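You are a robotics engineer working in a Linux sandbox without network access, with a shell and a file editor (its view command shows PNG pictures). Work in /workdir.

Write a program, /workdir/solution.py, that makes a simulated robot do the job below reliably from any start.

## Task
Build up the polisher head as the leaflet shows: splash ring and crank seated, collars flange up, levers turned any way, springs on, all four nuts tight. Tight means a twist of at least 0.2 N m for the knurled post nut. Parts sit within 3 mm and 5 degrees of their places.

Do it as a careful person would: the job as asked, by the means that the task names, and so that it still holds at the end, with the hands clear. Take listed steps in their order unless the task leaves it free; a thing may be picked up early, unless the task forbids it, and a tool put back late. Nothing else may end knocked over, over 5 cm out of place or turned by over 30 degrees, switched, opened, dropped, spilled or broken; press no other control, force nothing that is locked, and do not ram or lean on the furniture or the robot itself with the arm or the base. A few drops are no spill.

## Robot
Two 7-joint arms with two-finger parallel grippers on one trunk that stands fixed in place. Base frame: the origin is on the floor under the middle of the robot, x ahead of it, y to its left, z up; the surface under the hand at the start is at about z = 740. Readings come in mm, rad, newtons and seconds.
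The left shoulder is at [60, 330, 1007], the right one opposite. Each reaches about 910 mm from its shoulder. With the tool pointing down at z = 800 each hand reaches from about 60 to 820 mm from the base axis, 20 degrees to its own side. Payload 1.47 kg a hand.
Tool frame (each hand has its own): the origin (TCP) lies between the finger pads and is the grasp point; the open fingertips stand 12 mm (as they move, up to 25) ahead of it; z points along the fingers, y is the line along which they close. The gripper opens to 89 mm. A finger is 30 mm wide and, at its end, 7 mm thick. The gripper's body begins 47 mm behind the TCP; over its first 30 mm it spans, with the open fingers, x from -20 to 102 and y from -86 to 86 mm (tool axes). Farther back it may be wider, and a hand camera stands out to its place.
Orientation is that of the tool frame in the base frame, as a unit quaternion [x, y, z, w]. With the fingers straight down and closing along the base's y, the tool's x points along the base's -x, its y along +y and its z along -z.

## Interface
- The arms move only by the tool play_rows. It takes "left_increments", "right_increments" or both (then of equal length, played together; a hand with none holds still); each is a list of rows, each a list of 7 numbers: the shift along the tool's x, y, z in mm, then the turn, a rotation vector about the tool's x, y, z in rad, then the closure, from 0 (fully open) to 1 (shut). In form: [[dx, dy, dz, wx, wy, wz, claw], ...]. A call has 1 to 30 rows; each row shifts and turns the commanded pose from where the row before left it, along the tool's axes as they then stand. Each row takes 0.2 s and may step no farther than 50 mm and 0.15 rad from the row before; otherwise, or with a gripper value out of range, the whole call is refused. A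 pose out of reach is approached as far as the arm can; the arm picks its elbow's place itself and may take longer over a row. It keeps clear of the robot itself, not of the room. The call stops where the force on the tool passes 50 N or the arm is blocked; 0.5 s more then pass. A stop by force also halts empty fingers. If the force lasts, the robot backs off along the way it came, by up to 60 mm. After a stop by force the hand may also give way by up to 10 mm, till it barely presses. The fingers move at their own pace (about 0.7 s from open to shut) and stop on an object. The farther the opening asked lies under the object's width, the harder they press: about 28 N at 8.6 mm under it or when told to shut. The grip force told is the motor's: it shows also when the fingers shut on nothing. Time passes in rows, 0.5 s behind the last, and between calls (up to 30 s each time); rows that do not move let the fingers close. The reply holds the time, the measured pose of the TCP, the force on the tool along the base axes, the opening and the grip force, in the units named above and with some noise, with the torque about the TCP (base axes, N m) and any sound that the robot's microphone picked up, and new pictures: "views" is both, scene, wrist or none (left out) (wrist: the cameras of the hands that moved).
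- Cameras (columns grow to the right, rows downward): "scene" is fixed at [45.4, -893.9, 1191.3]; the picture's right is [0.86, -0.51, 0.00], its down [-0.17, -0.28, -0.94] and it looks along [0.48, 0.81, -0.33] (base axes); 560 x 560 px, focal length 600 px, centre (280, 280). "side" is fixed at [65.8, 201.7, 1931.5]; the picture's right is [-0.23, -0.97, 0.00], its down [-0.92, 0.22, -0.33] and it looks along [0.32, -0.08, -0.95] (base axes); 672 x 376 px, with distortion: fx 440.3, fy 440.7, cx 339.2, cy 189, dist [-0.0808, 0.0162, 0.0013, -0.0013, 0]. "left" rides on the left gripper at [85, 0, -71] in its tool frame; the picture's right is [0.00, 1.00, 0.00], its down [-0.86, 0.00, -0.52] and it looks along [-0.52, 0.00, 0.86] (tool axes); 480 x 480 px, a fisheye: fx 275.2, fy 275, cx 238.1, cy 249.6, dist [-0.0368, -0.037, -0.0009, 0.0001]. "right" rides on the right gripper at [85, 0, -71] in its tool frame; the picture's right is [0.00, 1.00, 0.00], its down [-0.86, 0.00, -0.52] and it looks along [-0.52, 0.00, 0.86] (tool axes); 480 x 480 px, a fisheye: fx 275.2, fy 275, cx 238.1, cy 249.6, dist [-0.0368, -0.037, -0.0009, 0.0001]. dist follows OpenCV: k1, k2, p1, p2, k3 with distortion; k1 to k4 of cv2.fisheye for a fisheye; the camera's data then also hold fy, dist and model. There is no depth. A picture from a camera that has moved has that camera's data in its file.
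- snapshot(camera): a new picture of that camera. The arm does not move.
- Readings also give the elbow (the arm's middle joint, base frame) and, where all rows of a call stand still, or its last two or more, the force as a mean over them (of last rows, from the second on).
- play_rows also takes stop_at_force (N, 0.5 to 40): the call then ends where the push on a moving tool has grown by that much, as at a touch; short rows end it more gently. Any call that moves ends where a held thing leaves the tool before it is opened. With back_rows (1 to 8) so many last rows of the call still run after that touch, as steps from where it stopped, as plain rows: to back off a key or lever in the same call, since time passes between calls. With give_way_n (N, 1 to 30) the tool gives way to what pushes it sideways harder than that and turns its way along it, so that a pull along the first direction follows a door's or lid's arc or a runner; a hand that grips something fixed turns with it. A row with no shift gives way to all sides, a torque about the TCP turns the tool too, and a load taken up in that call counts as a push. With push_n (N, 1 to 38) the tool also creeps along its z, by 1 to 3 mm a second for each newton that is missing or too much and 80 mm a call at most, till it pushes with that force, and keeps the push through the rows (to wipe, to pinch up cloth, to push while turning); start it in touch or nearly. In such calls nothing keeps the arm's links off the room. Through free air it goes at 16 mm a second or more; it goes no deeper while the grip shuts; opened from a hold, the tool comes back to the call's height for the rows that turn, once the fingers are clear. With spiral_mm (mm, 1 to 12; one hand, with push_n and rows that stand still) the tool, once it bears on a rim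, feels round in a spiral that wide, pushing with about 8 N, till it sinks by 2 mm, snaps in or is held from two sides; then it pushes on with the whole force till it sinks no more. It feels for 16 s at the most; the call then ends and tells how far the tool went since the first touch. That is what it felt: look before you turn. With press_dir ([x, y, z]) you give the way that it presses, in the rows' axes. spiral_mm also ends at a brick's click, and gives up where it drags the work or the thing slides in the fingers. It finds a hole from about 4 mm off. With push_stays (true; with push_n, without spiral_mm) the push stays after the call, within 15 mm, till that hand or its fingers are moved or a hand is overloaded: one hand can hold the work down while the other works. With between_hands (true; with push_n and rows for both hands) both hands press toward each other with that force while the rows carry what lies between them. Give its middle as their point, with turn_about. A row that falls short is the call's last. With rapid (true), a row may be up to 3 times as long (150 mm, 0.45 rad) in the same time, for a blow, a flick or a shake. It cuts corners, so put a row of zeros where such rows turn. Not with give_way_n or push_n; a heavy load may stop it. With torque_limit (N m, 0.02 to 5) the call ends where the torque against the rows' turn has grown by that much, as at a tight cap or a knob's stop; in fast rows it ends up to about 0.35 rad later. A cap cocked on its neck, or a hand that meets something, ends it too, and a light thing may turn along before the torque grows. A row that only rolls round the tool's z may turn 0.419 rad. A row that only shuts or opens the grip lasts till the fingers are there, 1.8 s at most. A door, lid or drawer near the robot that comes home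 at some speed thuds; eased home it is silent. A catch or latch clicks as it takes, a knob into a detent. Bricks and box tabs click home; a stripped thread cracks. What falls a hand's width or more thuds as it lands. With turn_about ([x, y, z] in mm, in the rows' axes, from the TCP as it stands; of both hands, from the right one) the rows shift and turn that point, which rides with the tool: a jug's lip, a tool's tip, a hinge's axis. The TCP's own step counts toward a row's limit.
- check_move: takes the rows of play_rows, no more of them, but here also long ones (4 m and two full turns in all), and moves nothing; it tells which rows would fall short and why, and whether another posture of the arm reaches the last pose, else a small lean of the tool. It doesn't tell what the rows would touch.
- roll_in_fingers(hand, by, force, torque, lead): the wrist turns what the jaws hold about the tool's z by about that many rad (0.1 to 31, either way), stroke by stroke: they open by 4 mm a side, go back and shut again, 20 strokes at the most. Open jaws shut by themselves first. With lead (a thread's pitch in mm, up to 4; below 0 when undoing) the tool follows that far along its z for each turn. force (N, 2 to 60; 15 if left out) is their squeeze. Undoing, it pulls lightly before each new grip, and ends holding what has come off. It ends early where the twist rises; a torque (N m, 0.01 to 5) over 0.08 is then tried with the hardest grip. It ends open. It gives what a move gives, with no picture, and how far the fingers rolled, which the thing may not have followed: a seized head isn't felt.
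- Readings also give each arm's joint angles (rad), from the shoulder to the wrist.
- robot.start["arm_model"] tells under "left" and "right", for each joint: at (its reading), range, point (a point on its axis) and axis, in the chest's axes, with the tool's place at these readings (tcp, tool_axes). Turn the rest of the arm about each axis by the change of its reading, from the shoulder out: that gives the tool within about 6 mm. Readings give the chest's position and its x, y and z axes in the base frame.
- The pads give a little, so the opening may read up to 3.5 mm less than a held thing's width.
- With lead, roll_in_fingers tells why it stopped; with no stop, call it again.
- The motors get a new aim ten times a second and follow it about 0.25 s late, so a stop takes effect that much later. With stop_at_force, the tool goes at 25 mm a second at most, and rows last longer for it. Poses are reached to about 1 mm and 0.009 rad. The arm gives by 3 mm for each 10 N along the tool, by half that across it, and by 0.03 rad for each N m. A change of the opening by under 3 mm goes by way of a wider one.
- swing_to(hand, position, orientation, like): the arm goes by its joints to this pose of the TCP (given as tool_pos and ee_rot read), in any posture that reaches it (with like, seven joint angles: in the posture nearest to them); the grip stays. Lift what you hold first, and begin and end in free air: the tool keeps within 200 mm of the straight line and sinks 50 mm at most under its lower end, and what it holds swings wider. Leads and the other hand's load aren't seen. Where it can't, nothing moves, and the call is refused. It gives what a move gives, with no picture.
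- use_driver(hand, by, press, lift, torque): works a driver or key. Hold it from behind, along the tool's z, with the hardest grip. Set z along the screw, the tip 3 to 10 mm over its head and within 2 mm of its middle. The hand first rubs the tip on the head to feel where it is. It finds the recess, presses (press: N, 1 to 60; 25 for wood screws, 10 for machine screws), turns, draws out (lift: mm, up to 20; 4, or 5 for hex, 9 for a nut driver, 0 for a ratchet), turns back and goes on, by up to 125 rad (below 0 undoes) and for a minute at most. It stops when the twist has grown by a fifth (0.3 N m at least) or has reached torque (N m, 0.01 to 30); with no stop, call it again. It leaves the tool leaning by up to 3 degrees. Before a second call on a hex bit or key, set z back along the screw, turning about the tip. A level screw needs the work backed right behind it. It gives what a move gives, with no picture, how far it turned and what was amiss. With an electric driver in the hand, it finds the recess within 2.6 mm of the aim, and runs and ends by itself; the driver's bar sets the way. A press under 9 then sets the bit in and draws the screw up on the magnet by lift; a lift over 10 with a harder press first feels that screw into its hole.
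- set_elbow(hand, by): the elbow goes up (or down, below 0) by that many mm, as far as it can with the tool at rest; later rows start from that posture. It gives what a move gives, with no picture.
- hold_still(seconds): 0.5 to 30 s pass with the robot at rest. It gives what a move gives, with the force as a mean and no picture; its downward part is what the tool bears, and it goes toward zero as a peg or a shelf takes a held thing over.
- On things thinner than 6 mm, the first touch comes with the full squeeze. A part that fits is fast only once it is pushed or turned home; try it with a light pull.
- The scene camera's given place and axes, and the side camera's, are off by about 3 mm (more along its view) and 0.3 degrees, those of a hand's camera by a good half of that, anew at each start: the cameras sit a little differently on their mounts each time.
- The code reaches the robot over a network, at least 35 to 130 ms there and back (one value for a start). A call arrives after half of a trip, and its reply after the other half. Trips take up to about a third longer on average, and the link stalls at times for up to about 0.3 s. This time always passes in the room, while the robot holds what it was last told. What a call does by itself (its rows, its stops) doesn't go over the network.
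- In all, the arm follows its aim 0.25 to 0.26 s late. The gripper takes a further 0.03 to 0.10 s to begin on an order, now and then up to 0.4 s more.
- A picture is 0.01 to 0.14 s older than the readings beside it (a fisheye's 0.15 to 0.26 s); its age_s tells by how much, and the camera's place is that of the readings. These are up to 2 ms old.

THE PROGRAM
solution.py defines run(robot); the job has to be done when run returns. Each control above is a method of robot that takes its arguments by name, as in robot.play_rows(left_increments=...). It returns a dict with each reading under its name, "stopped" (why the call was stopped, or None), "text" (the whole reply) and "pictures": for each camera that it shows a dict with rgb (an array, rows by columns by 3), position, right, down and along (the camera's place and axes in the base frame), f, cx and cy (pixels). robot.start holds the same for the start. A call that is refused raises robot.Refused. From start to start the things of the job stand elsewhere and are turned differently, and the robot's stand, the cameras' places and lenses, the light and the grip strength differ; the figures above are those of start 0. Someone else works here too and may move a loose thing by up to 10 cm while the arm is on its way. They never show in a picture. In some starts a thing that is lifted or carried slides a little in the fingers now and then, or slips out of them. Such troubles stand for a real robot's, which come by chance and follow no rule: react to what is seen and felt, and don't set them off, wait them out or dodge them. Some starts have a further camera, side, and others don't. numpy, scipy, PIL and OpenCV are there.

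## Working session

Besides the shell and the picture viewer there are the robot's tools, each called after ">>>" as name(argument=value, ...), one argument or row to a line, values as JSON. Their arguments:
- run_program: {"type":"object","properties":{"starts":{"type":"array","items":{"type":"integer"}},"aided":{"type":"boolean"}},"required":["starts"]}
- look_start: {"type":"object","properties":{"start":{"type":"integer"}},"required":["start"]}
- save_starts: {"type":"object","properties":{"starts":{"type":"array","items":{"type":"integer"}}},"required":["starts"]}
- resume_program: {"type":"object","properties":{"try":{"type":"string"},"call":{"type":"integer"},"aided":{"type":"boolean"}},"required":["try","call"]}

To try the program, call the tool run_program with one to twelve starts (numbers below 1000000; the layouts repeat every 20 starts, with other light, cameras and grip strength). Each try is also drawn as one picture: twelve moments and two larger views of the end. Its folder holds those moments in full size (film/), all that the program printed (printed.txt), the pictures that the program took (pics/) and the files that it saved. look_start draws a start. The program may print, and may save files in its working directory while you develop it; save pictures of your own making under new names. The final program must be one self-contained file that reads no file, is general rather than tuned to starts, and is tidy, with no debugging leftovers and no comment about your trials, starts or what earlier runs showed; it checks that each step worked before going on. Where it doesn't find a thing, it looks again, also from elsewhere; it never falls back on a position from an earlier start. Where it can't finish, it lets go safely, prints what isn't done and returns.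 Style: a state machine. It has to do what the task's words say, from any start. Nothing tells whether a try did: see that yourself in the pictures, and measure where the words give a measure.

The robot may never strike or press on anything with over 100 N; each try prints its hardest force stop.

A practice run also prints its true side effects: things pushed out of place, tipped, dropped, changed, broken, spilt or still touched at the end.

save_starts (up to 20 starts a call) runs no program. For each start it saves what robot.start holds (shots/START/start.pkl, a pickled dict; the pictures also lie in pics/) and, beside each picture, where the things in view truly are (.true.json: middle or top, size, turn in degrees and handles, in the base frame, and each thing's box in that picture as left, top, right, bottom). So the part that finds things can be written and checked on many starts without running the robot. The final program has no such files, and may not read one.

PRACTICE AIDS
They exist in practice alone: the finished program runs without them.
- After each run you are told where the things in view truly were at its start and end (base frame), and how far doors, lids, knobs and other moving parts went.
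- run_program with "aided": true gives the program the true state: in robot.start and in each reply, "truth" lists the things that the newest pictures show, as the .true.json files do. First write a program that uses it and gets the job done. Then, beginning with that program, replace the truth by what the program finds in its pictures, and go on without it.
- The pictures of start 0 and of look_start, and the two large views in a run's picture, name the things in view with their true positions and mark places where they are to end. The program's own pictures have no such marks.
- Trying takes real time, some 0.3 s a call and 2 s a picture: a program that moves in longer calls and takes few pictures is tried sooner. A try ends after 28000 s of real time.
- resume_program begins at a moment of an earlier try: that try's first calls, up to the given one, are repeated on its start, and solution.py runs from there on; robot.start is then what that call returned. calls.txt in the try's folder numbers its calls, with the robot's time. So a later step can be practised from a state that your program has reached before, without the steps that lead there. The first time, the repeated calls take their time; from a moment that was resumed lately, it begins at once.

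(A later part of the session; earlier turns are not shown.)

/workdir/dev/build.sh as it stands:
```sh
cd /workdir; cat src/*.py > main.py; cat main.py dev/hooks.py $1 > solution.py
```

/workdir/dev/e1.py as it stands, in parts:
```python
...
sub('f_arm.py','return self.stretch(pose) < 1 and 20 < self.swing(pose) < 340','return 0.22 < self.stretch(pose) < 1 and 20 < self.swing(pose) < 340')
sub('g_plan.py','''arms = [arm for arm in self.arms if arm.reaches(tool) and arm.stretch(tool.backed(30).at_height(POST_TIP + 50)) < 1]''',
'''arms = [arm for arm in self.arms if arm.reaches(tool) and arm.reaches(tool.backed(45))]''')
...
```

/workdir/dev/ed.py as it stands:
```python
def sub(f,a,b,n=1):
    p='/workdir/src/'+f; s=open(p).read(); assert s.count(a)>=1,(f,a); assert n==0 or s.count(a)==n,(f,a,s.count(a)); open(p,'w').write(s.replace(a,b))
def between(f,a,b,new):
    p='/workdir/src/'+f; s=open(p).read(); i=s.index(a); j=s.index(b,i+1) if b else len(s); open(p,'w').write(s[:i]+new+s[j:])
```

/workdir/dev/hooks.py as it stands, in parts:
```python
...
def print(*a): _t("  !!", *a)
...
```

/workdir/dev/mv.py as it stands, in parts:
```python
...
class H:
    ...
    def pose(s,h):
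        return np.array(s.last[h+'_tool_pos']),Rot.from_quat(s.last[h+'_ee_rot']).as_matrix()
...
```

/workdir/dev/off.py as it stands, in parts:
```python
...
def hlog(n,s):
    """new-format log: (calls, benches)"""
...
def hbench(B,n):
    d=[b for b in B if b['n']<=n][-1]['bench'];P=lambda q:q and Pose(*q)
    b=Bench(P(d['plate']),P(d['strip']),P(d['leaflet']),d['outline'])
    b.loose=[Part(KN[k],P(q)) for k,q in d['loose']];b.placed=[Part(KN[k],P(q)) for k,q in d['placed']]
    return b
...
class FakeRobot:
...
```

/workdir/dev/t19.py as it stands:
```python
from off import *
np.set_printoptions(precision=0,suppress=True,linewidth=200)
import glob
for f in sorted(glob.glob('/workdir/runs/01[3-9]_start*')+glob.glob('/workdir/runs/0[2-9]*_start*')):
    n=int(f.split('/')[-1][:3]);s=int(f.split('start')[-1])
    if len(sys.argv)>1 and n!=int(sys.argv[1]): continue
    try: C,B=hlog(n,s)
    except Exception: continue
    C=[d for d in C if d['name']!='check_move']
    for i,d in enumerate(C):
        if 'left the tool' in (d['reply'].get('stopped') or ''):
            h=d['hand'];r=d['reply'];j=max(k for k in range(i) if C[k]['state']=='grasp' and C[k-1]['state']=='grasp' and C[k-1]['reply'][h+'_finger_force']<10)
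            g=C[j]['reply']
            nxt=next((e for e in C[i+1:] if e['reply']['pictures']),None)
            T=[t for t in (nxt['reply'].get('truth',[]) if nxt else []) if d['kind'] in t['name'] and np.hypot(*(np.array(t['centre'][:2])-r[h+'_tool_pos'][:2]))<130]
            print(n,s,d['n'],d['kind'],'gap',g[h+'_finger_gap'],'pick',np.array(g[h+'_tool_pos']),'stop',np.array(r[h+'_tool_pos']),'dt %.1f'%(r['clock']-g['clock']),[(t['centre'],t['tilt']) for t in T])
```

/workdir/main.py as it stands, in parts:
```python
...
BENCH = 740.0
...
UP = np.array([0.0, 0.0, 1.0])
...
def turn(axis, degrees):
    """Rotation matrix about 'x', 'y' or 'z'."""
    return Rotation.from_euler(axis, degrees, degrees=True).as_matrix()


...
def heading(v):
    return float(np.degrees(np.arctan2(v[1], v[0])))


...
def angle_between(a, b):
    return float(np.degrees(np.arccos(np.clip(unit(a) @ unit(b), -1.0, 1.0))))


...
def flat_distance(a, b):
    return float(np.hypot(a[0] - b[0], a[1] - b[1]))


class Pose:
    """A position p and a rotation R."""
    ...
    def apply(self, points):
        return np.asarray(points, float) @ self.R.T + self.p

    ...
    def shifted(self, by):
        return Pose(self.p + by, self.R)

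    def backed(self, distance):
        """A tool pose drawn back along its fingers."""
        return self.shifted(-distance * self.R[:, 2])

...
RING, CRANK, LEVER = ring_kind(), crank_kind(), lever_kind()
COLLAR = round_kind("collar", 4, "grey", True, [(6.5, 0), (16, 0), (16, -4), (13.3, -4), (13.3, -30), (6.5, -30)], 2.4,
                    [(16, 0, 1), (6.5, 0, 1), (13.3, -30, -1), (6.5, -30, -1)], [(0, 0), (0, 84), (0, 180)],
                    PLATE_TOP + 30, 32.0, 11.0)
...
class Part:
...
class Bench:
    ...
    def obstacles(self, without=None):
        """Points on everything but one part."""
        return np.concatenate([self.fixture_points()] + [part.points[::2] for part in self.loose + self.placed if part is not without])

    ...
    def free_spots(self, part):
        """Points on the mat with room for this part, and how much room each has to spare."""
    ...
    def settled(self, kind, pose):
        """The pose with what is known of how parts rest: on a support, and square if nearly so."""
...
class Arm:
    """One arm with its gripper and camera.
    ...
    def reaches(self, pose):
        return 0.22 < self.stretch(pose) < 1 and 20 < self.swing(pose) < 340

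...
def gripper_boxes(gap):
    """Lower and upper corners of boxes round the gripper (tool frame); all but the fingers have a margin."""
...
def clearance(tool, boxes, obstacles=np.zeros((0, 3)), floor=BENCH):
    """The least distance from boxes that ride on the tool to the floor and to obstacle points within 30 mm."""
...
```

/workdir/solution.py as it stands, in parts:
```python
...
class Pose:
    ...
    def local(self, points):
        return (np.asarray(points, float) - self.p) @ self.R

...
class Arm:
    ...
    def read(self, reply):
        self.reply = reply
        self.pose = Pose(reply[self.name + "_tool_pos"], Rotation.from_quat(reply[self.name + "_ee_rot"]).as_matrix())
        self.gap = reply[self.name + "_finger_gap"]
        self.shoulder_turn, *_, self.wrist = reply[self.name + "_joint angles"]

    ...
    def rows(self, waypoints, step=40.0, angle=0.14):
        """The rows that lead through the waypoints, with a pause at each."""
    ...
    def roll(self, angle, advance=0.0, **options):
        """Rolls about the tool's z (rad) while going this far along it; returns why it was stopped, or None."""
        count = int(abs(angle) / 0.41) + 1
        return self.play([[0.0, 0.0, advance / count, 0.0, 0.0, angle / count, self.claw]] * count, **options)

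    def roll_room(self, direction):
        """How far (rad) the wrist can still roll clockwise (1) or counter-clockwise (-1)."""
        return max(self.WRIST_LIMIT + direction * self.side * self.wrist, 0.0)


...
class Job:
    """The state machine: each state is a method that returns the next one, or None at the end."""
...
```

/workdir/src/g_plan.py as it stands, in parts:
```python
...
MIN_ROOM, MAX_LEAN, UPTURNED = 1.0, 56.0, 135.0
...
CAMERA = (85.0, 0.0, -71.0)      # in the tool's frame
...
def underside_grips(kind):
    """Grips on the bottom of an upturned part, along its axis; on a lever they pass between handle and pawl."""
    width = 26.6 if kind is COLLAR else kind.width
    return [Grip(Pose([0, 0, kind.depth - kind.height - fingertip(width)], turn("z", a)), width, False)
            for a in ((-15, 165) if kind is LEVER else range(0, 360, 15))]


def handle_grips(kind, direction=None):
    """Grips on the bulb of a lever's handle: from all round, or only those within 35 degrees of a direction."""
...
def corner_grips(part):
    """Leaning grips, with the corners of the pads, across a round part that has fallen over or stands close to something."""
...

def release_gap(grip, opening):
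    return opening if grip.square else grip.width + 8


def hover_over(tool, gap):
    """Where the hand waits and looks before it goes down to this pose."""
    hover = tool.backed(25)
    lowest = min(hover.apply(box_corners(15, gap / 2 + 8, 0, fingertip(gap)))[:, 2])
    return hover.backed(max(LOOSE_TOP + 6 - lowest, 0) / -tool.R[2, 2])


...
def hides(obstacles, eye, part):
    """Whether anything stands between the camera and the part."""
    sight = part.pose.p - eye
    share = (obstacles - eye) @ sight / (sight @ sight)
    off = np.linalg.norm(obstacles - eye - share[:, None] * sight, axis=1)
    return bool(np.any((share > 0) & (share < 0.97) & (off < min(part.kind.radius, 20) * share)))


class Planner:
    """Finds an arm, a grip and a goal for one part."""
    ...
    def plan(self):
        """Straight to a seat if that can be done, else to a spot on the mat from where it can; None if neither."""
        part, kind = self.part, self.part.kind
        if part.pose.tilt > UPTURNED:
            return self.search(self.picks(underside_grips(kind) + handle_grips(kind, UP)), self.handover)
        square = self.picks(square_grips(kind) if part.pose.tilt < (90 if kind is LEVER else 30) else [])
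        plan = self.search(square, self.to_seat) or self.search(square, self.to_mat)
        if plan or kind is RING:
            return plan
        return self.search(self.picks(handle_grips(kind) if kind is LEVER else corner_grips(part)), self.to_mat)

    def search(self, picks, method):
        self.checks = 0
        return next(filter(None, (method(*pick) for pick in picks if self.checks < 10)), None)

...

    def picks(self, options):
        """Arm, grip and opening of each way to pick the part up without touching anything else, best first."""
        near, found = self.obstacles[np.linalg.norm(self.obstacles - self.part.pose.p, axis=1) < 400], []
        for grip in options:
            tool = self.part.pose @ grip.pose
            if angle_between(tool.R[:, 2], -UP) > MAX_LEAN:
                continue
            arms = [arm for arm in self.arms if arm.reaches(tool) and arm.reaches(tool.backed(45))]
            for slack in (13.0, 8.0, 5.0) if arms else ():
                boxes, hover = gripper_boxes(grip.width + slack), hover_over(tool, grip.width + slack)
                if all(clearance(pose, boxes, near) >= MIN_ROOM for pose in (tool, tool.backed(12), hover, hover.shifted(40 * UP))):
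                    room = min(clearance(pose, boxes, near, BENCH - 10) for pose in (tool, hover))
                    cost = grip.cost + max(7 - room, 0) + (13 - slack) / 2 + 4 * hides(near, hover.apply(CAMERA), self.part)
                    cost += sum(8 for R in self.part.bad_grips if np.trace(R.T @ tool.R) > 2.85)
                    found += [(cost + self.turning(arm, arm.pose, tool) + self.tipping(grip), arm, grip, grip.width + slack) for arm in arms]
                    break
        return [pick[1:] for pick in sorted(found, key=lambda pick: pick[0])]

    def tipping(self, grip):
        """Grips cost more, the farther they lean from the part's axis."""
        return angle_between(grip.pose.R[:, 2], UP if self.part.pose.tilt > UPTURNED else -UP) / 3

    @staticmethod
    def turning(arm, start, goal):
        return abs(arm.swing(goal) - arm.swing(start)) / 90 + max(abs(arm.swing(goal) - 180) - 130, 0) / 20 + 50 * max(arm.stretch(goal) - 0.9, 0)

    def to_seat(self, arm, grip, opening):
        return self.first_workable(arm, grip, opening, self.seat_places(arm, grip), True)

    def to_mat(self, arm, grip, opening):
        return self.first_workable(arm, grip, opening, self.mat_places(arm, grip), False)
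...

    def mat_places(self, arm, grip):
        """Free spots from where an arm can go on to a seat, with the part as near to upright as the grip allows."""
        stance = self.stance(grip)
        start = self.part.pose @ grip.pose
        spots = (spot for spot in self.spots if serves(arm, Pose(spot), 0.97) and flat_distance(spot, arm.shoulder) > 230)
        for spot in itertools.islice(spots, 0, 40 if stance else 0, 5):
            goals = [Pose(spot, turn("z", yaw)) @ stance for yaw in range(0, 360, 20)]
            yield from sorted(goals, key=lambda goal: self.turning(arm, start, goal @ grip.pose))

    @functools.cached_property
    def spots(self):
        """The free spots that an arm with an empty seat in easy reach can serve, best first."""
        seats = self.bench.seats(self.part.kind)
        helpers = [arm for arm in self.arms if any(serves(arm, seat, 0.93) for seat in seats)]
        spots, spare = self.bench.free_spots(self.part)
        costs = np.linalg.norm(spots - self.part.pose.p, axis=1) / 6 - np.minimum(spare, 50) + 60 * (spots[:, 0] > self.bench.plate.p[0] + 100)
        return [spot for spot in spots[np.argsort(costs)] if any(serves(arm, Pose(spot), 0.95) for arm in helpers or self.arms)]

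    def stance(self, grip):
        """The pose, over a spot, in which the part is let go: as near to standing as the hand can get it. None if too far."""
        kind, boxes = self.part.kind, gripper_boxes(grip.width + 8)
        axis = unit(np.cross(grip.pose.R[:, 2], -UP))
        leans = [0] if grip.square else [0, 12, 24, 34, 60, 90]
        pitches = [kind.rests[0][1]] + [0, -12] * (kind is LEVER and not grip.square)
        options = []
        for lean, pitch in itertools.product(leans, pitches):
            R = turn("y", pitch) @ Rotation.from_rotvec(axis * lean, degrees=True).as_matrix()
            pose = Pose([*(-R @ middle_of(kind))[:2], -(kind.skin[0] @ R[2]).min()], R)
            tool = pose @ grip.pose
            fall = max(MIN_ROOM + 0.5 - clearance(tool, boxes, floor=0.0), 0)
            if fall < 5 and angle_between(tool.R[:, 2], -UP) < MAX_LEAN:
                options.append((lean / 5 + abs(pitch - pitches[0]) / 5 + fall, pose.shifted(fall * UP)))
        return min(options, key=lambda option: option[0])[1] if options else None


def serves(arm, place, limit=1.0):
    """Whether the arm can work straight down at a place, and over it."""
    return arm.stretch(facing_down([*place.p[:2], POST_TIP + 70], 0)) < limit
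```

```bash
cd /workdir/dev; python3 t19.py 2>&1 | cut -c1-170 | grep -v "^23 "; ls ../runs | cut -c1-3 | uniq -c | tail -12
```

```text
14 13 70 collar gap 31.9 pick [255.  37. 783.] stop [258.  36. 940.] dt 3.3 [([257.0, 38.0, 755.0], 0)]
14 13 180 lever gap 22.2 pick [ 315. -250.  772.] stop [ 320. -250.  826.] dt 2.4 [([331.0, -247.0, 751.0], 13)]
14 13 229 lever gap 22.5 pick [ 301. -250.  770.] stop [ 306. -250.  792.] dt 2.2 [([314.0, -247.0, 751.0], 13)]
14 13 326 lever gap 22.5 pick [ 288. -249.  771.] stop [ 289. -252.  839.] dt 3.3 [([284.0, -264.0, 749.0], 176)]
14 15 137 lever gap 23.6 pick [ 477. -334.  782.] stop [ 486. -268.  916.] dt 3.5 [([592.0, -282.0, 751.0], 13), ([421.0, -310.0, 749.0], 176)]
14 7 44 crank gap 55.4 pick [453. 371. 767.] stop [445. 281. 851.] dt 3.2 [([452.0, 370.0, 753.0], 0)]
18 8 72 lever gap 22.0 pick [ 330.  560. 1025.] stop [353. -89. 920.] dt 34.6 [([313.0, -52.0, 754.0], 90)]
20 15 65 collar gap 32.4 pick [496. 377. 784.] stop [508.  42. 940.] dt 5.1 [([516.0, 64.0, 801.0], 0)]
20 19 475 nut gap 26.4 pick [ 451. -192.  767.] stop [ 452. -192.  792.] dt 2.1 [([450.0, -192.0, 748.0], 0)]
22 21 48 collar gap 32.4 pick [464. 266. 783.] stop [555. 173. 938.] dt 4.0 []
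22 21 132 lever gap 22.1 pick [ 509. -311.  771.] stop [ 478. -186.  905.] dt 3.5 [([507.0, -144.0, 754.0], 90)]
22 34 20 splash ring gap 8.7 pick [630. 354. 770.] stop [622. 241. 916.] dt 3.8 [([558.0, 314.0, 748.0], 0)]
      3 012
      2 013
     10 014
      1 015
      2 016
      2 017
      2 018
      2 019
     11 020
      8 021
     10 022
     12 023
```

```bash
cd /workdir; cat dev/ed.py
cat > dev/e3.py <<'E'
from ed import *
between('g_plan.py', "        return self.search(self.picks(handle_grips(kind) if kind is LEVER", "    def search(self, picks", '''        return self.search(self.picks(side_grips(part), part), self.to_mat)

''')
sub('g_plan.py', "self.search(self.picks(underside_grips(kind) + handle_grips(kind, UP)), self.handover)", "self.search(self.picks(underside_grips(kind) + handle_grips(kind, UP), part), self.handover)")
sub('g_plan.py', "(90 if kind is LEVER else 30) else [])", "(90 if kind is LEVER else 30) else [], part)")
sub('g_plan.py', '''def release_gap(''', '''def side_grips(part):
    return handle_grips(LEVER) if part.kind is LEVER else corner_grips(part)


def release_gap(''')
between('g_plan.py', "    def picks(self, options):", "    @staticmethod", '''    def picks(self, options, part):
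        """Arm, grip and opening of each way to pick the part up without touching anything else, best first."""
        near, found = self.obstacles[np.linalg.norm(self.obstacles - part.pose.p, axis=1) < 400], []
        for grip in options:
            tool = part.pose @ grip.pose
            if angle_between(tool.R[:, 2], -UP) > MAX_LEAN:
                continue
            arms = [arm for arm in self.arms if arm.reaches(tool) and arm.reaches(tool.backed(45))]
            for slack in (13.0, 8.0, 5.0) if arms else ():
                boxes, hover = gripper_boxes(grip.width + slack), hover_over(tool, grip.width + slack)
                if all(clearance(pose, boxes, near) >= MIN_ROOM for pose in (tool, tool.backed(12), hover, hover.shifted(40 * UP))):
                    room = min(clearance(pose, boxes, near, BENCH - 10) for pose in (tool, hover))
                    cost = grip.cost + max(7 - room, 0) + (13 - slack) / 2 + 4 * hides(near, hover.apply(CAMERA), part)
                    cost += sum(8 for R in part.bad_grips if np.trace(R.T @ tool.R) > 2.85)
                    cost += angle_between(grip.pose.R[:, 2], UP if part.pose.tilt > UPTURNED else -UP) / 3
                    found += [(cost + self.turning(arm, arm.pose, tool), arm, grip, grip.width + slack) for arm in arms]
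                    break
        return [pick[1:] for pick in sorted(found, key=lambda pick: pick[0])]

''')
between('g_plan.py', "    def mat_places(self", "    def stance(self", '''    def mat_places(self, arm, grip):
        """Free spots from where an arm can go on to a seat, with the part as near to upright as the grip allows."""
        stance, start = self.stance(grip), self.part.pose @ grip.pose
        spots = (spot for spot in self.spots if serves(arm, Pose(spot), 0.97) and flat_distance(spot, arm.shoulder) > 230)
        for spot in itertools.islice(spots, 10 if stance else 0):
            goals = [Pose(spot, turn("z", yaw)) @ stance for yaw in range(0, 360, 20)]
            if stance.tilt < 45:
                yield from sorted(goals, key=lambda goal: self.turning(arm, start, goal @ grip.pose))
            else:
                goals.sort(key=lambda goal: angle_between(goal.R[:, 2], arm.shoulder - spot))
                yield from (goal for goal in goals[:9] if arm.reaches(goal @ grip.pose) and self.can_stand_up(goal))

    def can_stand_up(self, pose):
        """Whether the part, laid on its side at this pose, can be gripped from the side of its top."""
        part = Part(self.part.kind, pose)
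        return bool(self.picks([grip for grip in side_grips(part) if angle_between(grip.pose.R[:, 2], -UP) < 55 and grip.cost < 3], part))

    @functools.cached_property
    def spots(self):
        """Free spots, well apart, that an arm with an empty seat in easy reach can serve, best first."""
        seats = self.bench.seats(self.part.kind)
        helpers = [arm for arm in self.arms if any(serves(arm, seat, 0.93) for seat in seats)]
        spots, spare = self.bench.free_spots(self.part)
        costs = np.linalg.norm(spots - self.part.pose.p, axis=1) / 6 - np.minimum(spare, 50) + 60 * (spots[:, 0] > self.bench.plate.p[0] + 100)
        chosen = []
        for spot in spots[np.argsort(costs)]:
            if all(flat_distance(spot, other) > 40 for other in chosen) and any(serves(arm, Pose(spot), 0.95) for arm in helpers or self.arms):
                chosen.append(spot)
        return chosen

''')
sub('g_plan.py', "[0, 12, 24, 34, 60, 90]", "[0, 12, 24, 34, 90]")
E
cd dev; python3 e3.py; cd ..; sh dev/build.sh; cat > dev/t27.py <<'E'
from off import *
import time
C,B=hlog(23,15);b=hbench(B,135);R=FakeRobot(start(15));R.check_move=lambda **k:''
arms=[Arm(R,'right'),Arm(R,'left')]
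d=[d for d in C if d['state']=='approach' and d['n']>137][0]
b.loose=[q for q in b.loose if flat_distance(q.pose.p,d['part'][0])>30]
p=Part(COLLAR,Pose(*d['part']));b.loose.append(p)
for i in range(3):
    t=time.time();pl=Planner(b,arms,p,lambda a:None).plan()
    tl=p.pose@pl.grip.pose
    print(pl.arm.name,pl.seats,pl.goal.p,pl.goal.tilt,heading(pl.goal.R[:,2]),'tool',tl.R[:,2],(pl.goal@pl.grip.pose).R[:,2],time.time()-t)
    p.pose=b.settled(COLLAR,pl.goal)
E
cd dev; python3 t27.py
```

```text
def sub(f,a,b,n=1):
    p='/workdir/src/'+f; s=open(p).read(); assert s.count(a)>=1,(f,a); assert n==0 or s.count(a)==n,(f,a,s.count(a)); open(p,'w').write(s.replace(a,b))
def between(f,a,b,new):
    p='/workdir/src/'+f; s=open(p).read(); i=s.index(a); j=s.index(b,i+1) if b else len(s); open(p,'w').write(s[:i]+new+s[j:])
right False [461.65 155.42 755.95] 89.99999999990482 160.00000000015862 tool [ 0.39 -0.15 -0.91] [-0.31  0.11 -0.95] 0.5341806411743164
left False [461.   165.15 771.25] 0.00011459347208369784 0.0 tool [ 0.72 -0.26 -0.64] [-0.53  0.19 -0.83] 0.3123893737792969
left True [ 328.65 -124.18  816.  ] 0.00011459665254114654 0.0 tool [ 0.  0. -1.] [ 0.  0. -1.] 0.12483525276184082
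```

```bash
cd /workdir; cat > dev/x5.py <<'E'

# ---- stress: let parts fall while they are carried (dev only)
_X = dict(rng=None, left=None, count={})
_carry, _play = Job.carry, Arm.play
def _carry2(self):
    k = (self.part.kind.name, len(self.bench.placed)); n = _X["count"].get(k, 0)
    _X["left"] = None
    if n == 0 and _X["rng"].random() < 0.85 or n == 1 and _X["rng"].random() < 0.1:
        _X["left"], _X["job"], _X["key"] = int(_X["rng"].integers(2, 20)), self, k
    try: return _carry(self)
    finally: _X["left"] = None
_carry2.__name__ = "carry"
def _play2(self, rows, look=False, **options):
    k = _X["left"]
    if k is None or options: return _play(self, rows, look, **options)
    _X["left"] = None
    plate, poses = _X["job"].bench.plate, [self.pose]
    for r in rows: poses.append(poses[-1] @ Pose(r[:3], Rotation.from_rotvec(r[3:6]).as_matrix()))
    k = min(k, len(rows) - 3, 25)
    far = lambda i: np.abs(plate.local((poses[min(i, len(poses) - 1)] @ _X["job"].held).p)[:2]).max() > _OFF + _X["job"].part.kind.radius
    while k > 0 and not (far(k) and far(k + 1)): k -= 1
    if k <= 0: return _play(self, rows, look, **options)
    _X["count"][_X["key"]] = _X["count"].get(_X["key"], 0) + 1
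    claw = float(np.clip(1 - (self.gap + 25) / self.OPEN, 0, 1))
    _play(self, [r if i < k - 1 else r[:6] + [claw] for i, r in enumerate(rows[:k + 3])])
    self.grip(0)
    print("DROP", _X["job"].part.kind.name, poses[k].p)
    return "dropped"
_OFF = 125
Job.carry, Arm.play = _carry2, _play2
def _run_down(self):
    self.arm.grip(0); self.arm.roll(min(self.arm.roll_room(1), 3.0), 1.5); self.thread.tight = True
    self.part.pose = self.part.pose.shifted(6 * UP)
    return self.let_go
Job.run_down = _run_down
MAX_TROUBLES = 70
_run0 = run
def run(robot):
    _X["rng"] = np.random.default_rng(int(abs(robot.start["left_tool_pos"][0] * 10)))
    _run0(robot)
E
sed -i 's/^MAX_TROUBLES = 70/MAX_TROUBLES, MAX_SEARCHES = 70, 2/' dev/x5.py; sh dev/build.sh dev/x5.py; python3 -c "import ast;ast.parse(open('solution.py').read())"
```

```text
(no output)
```

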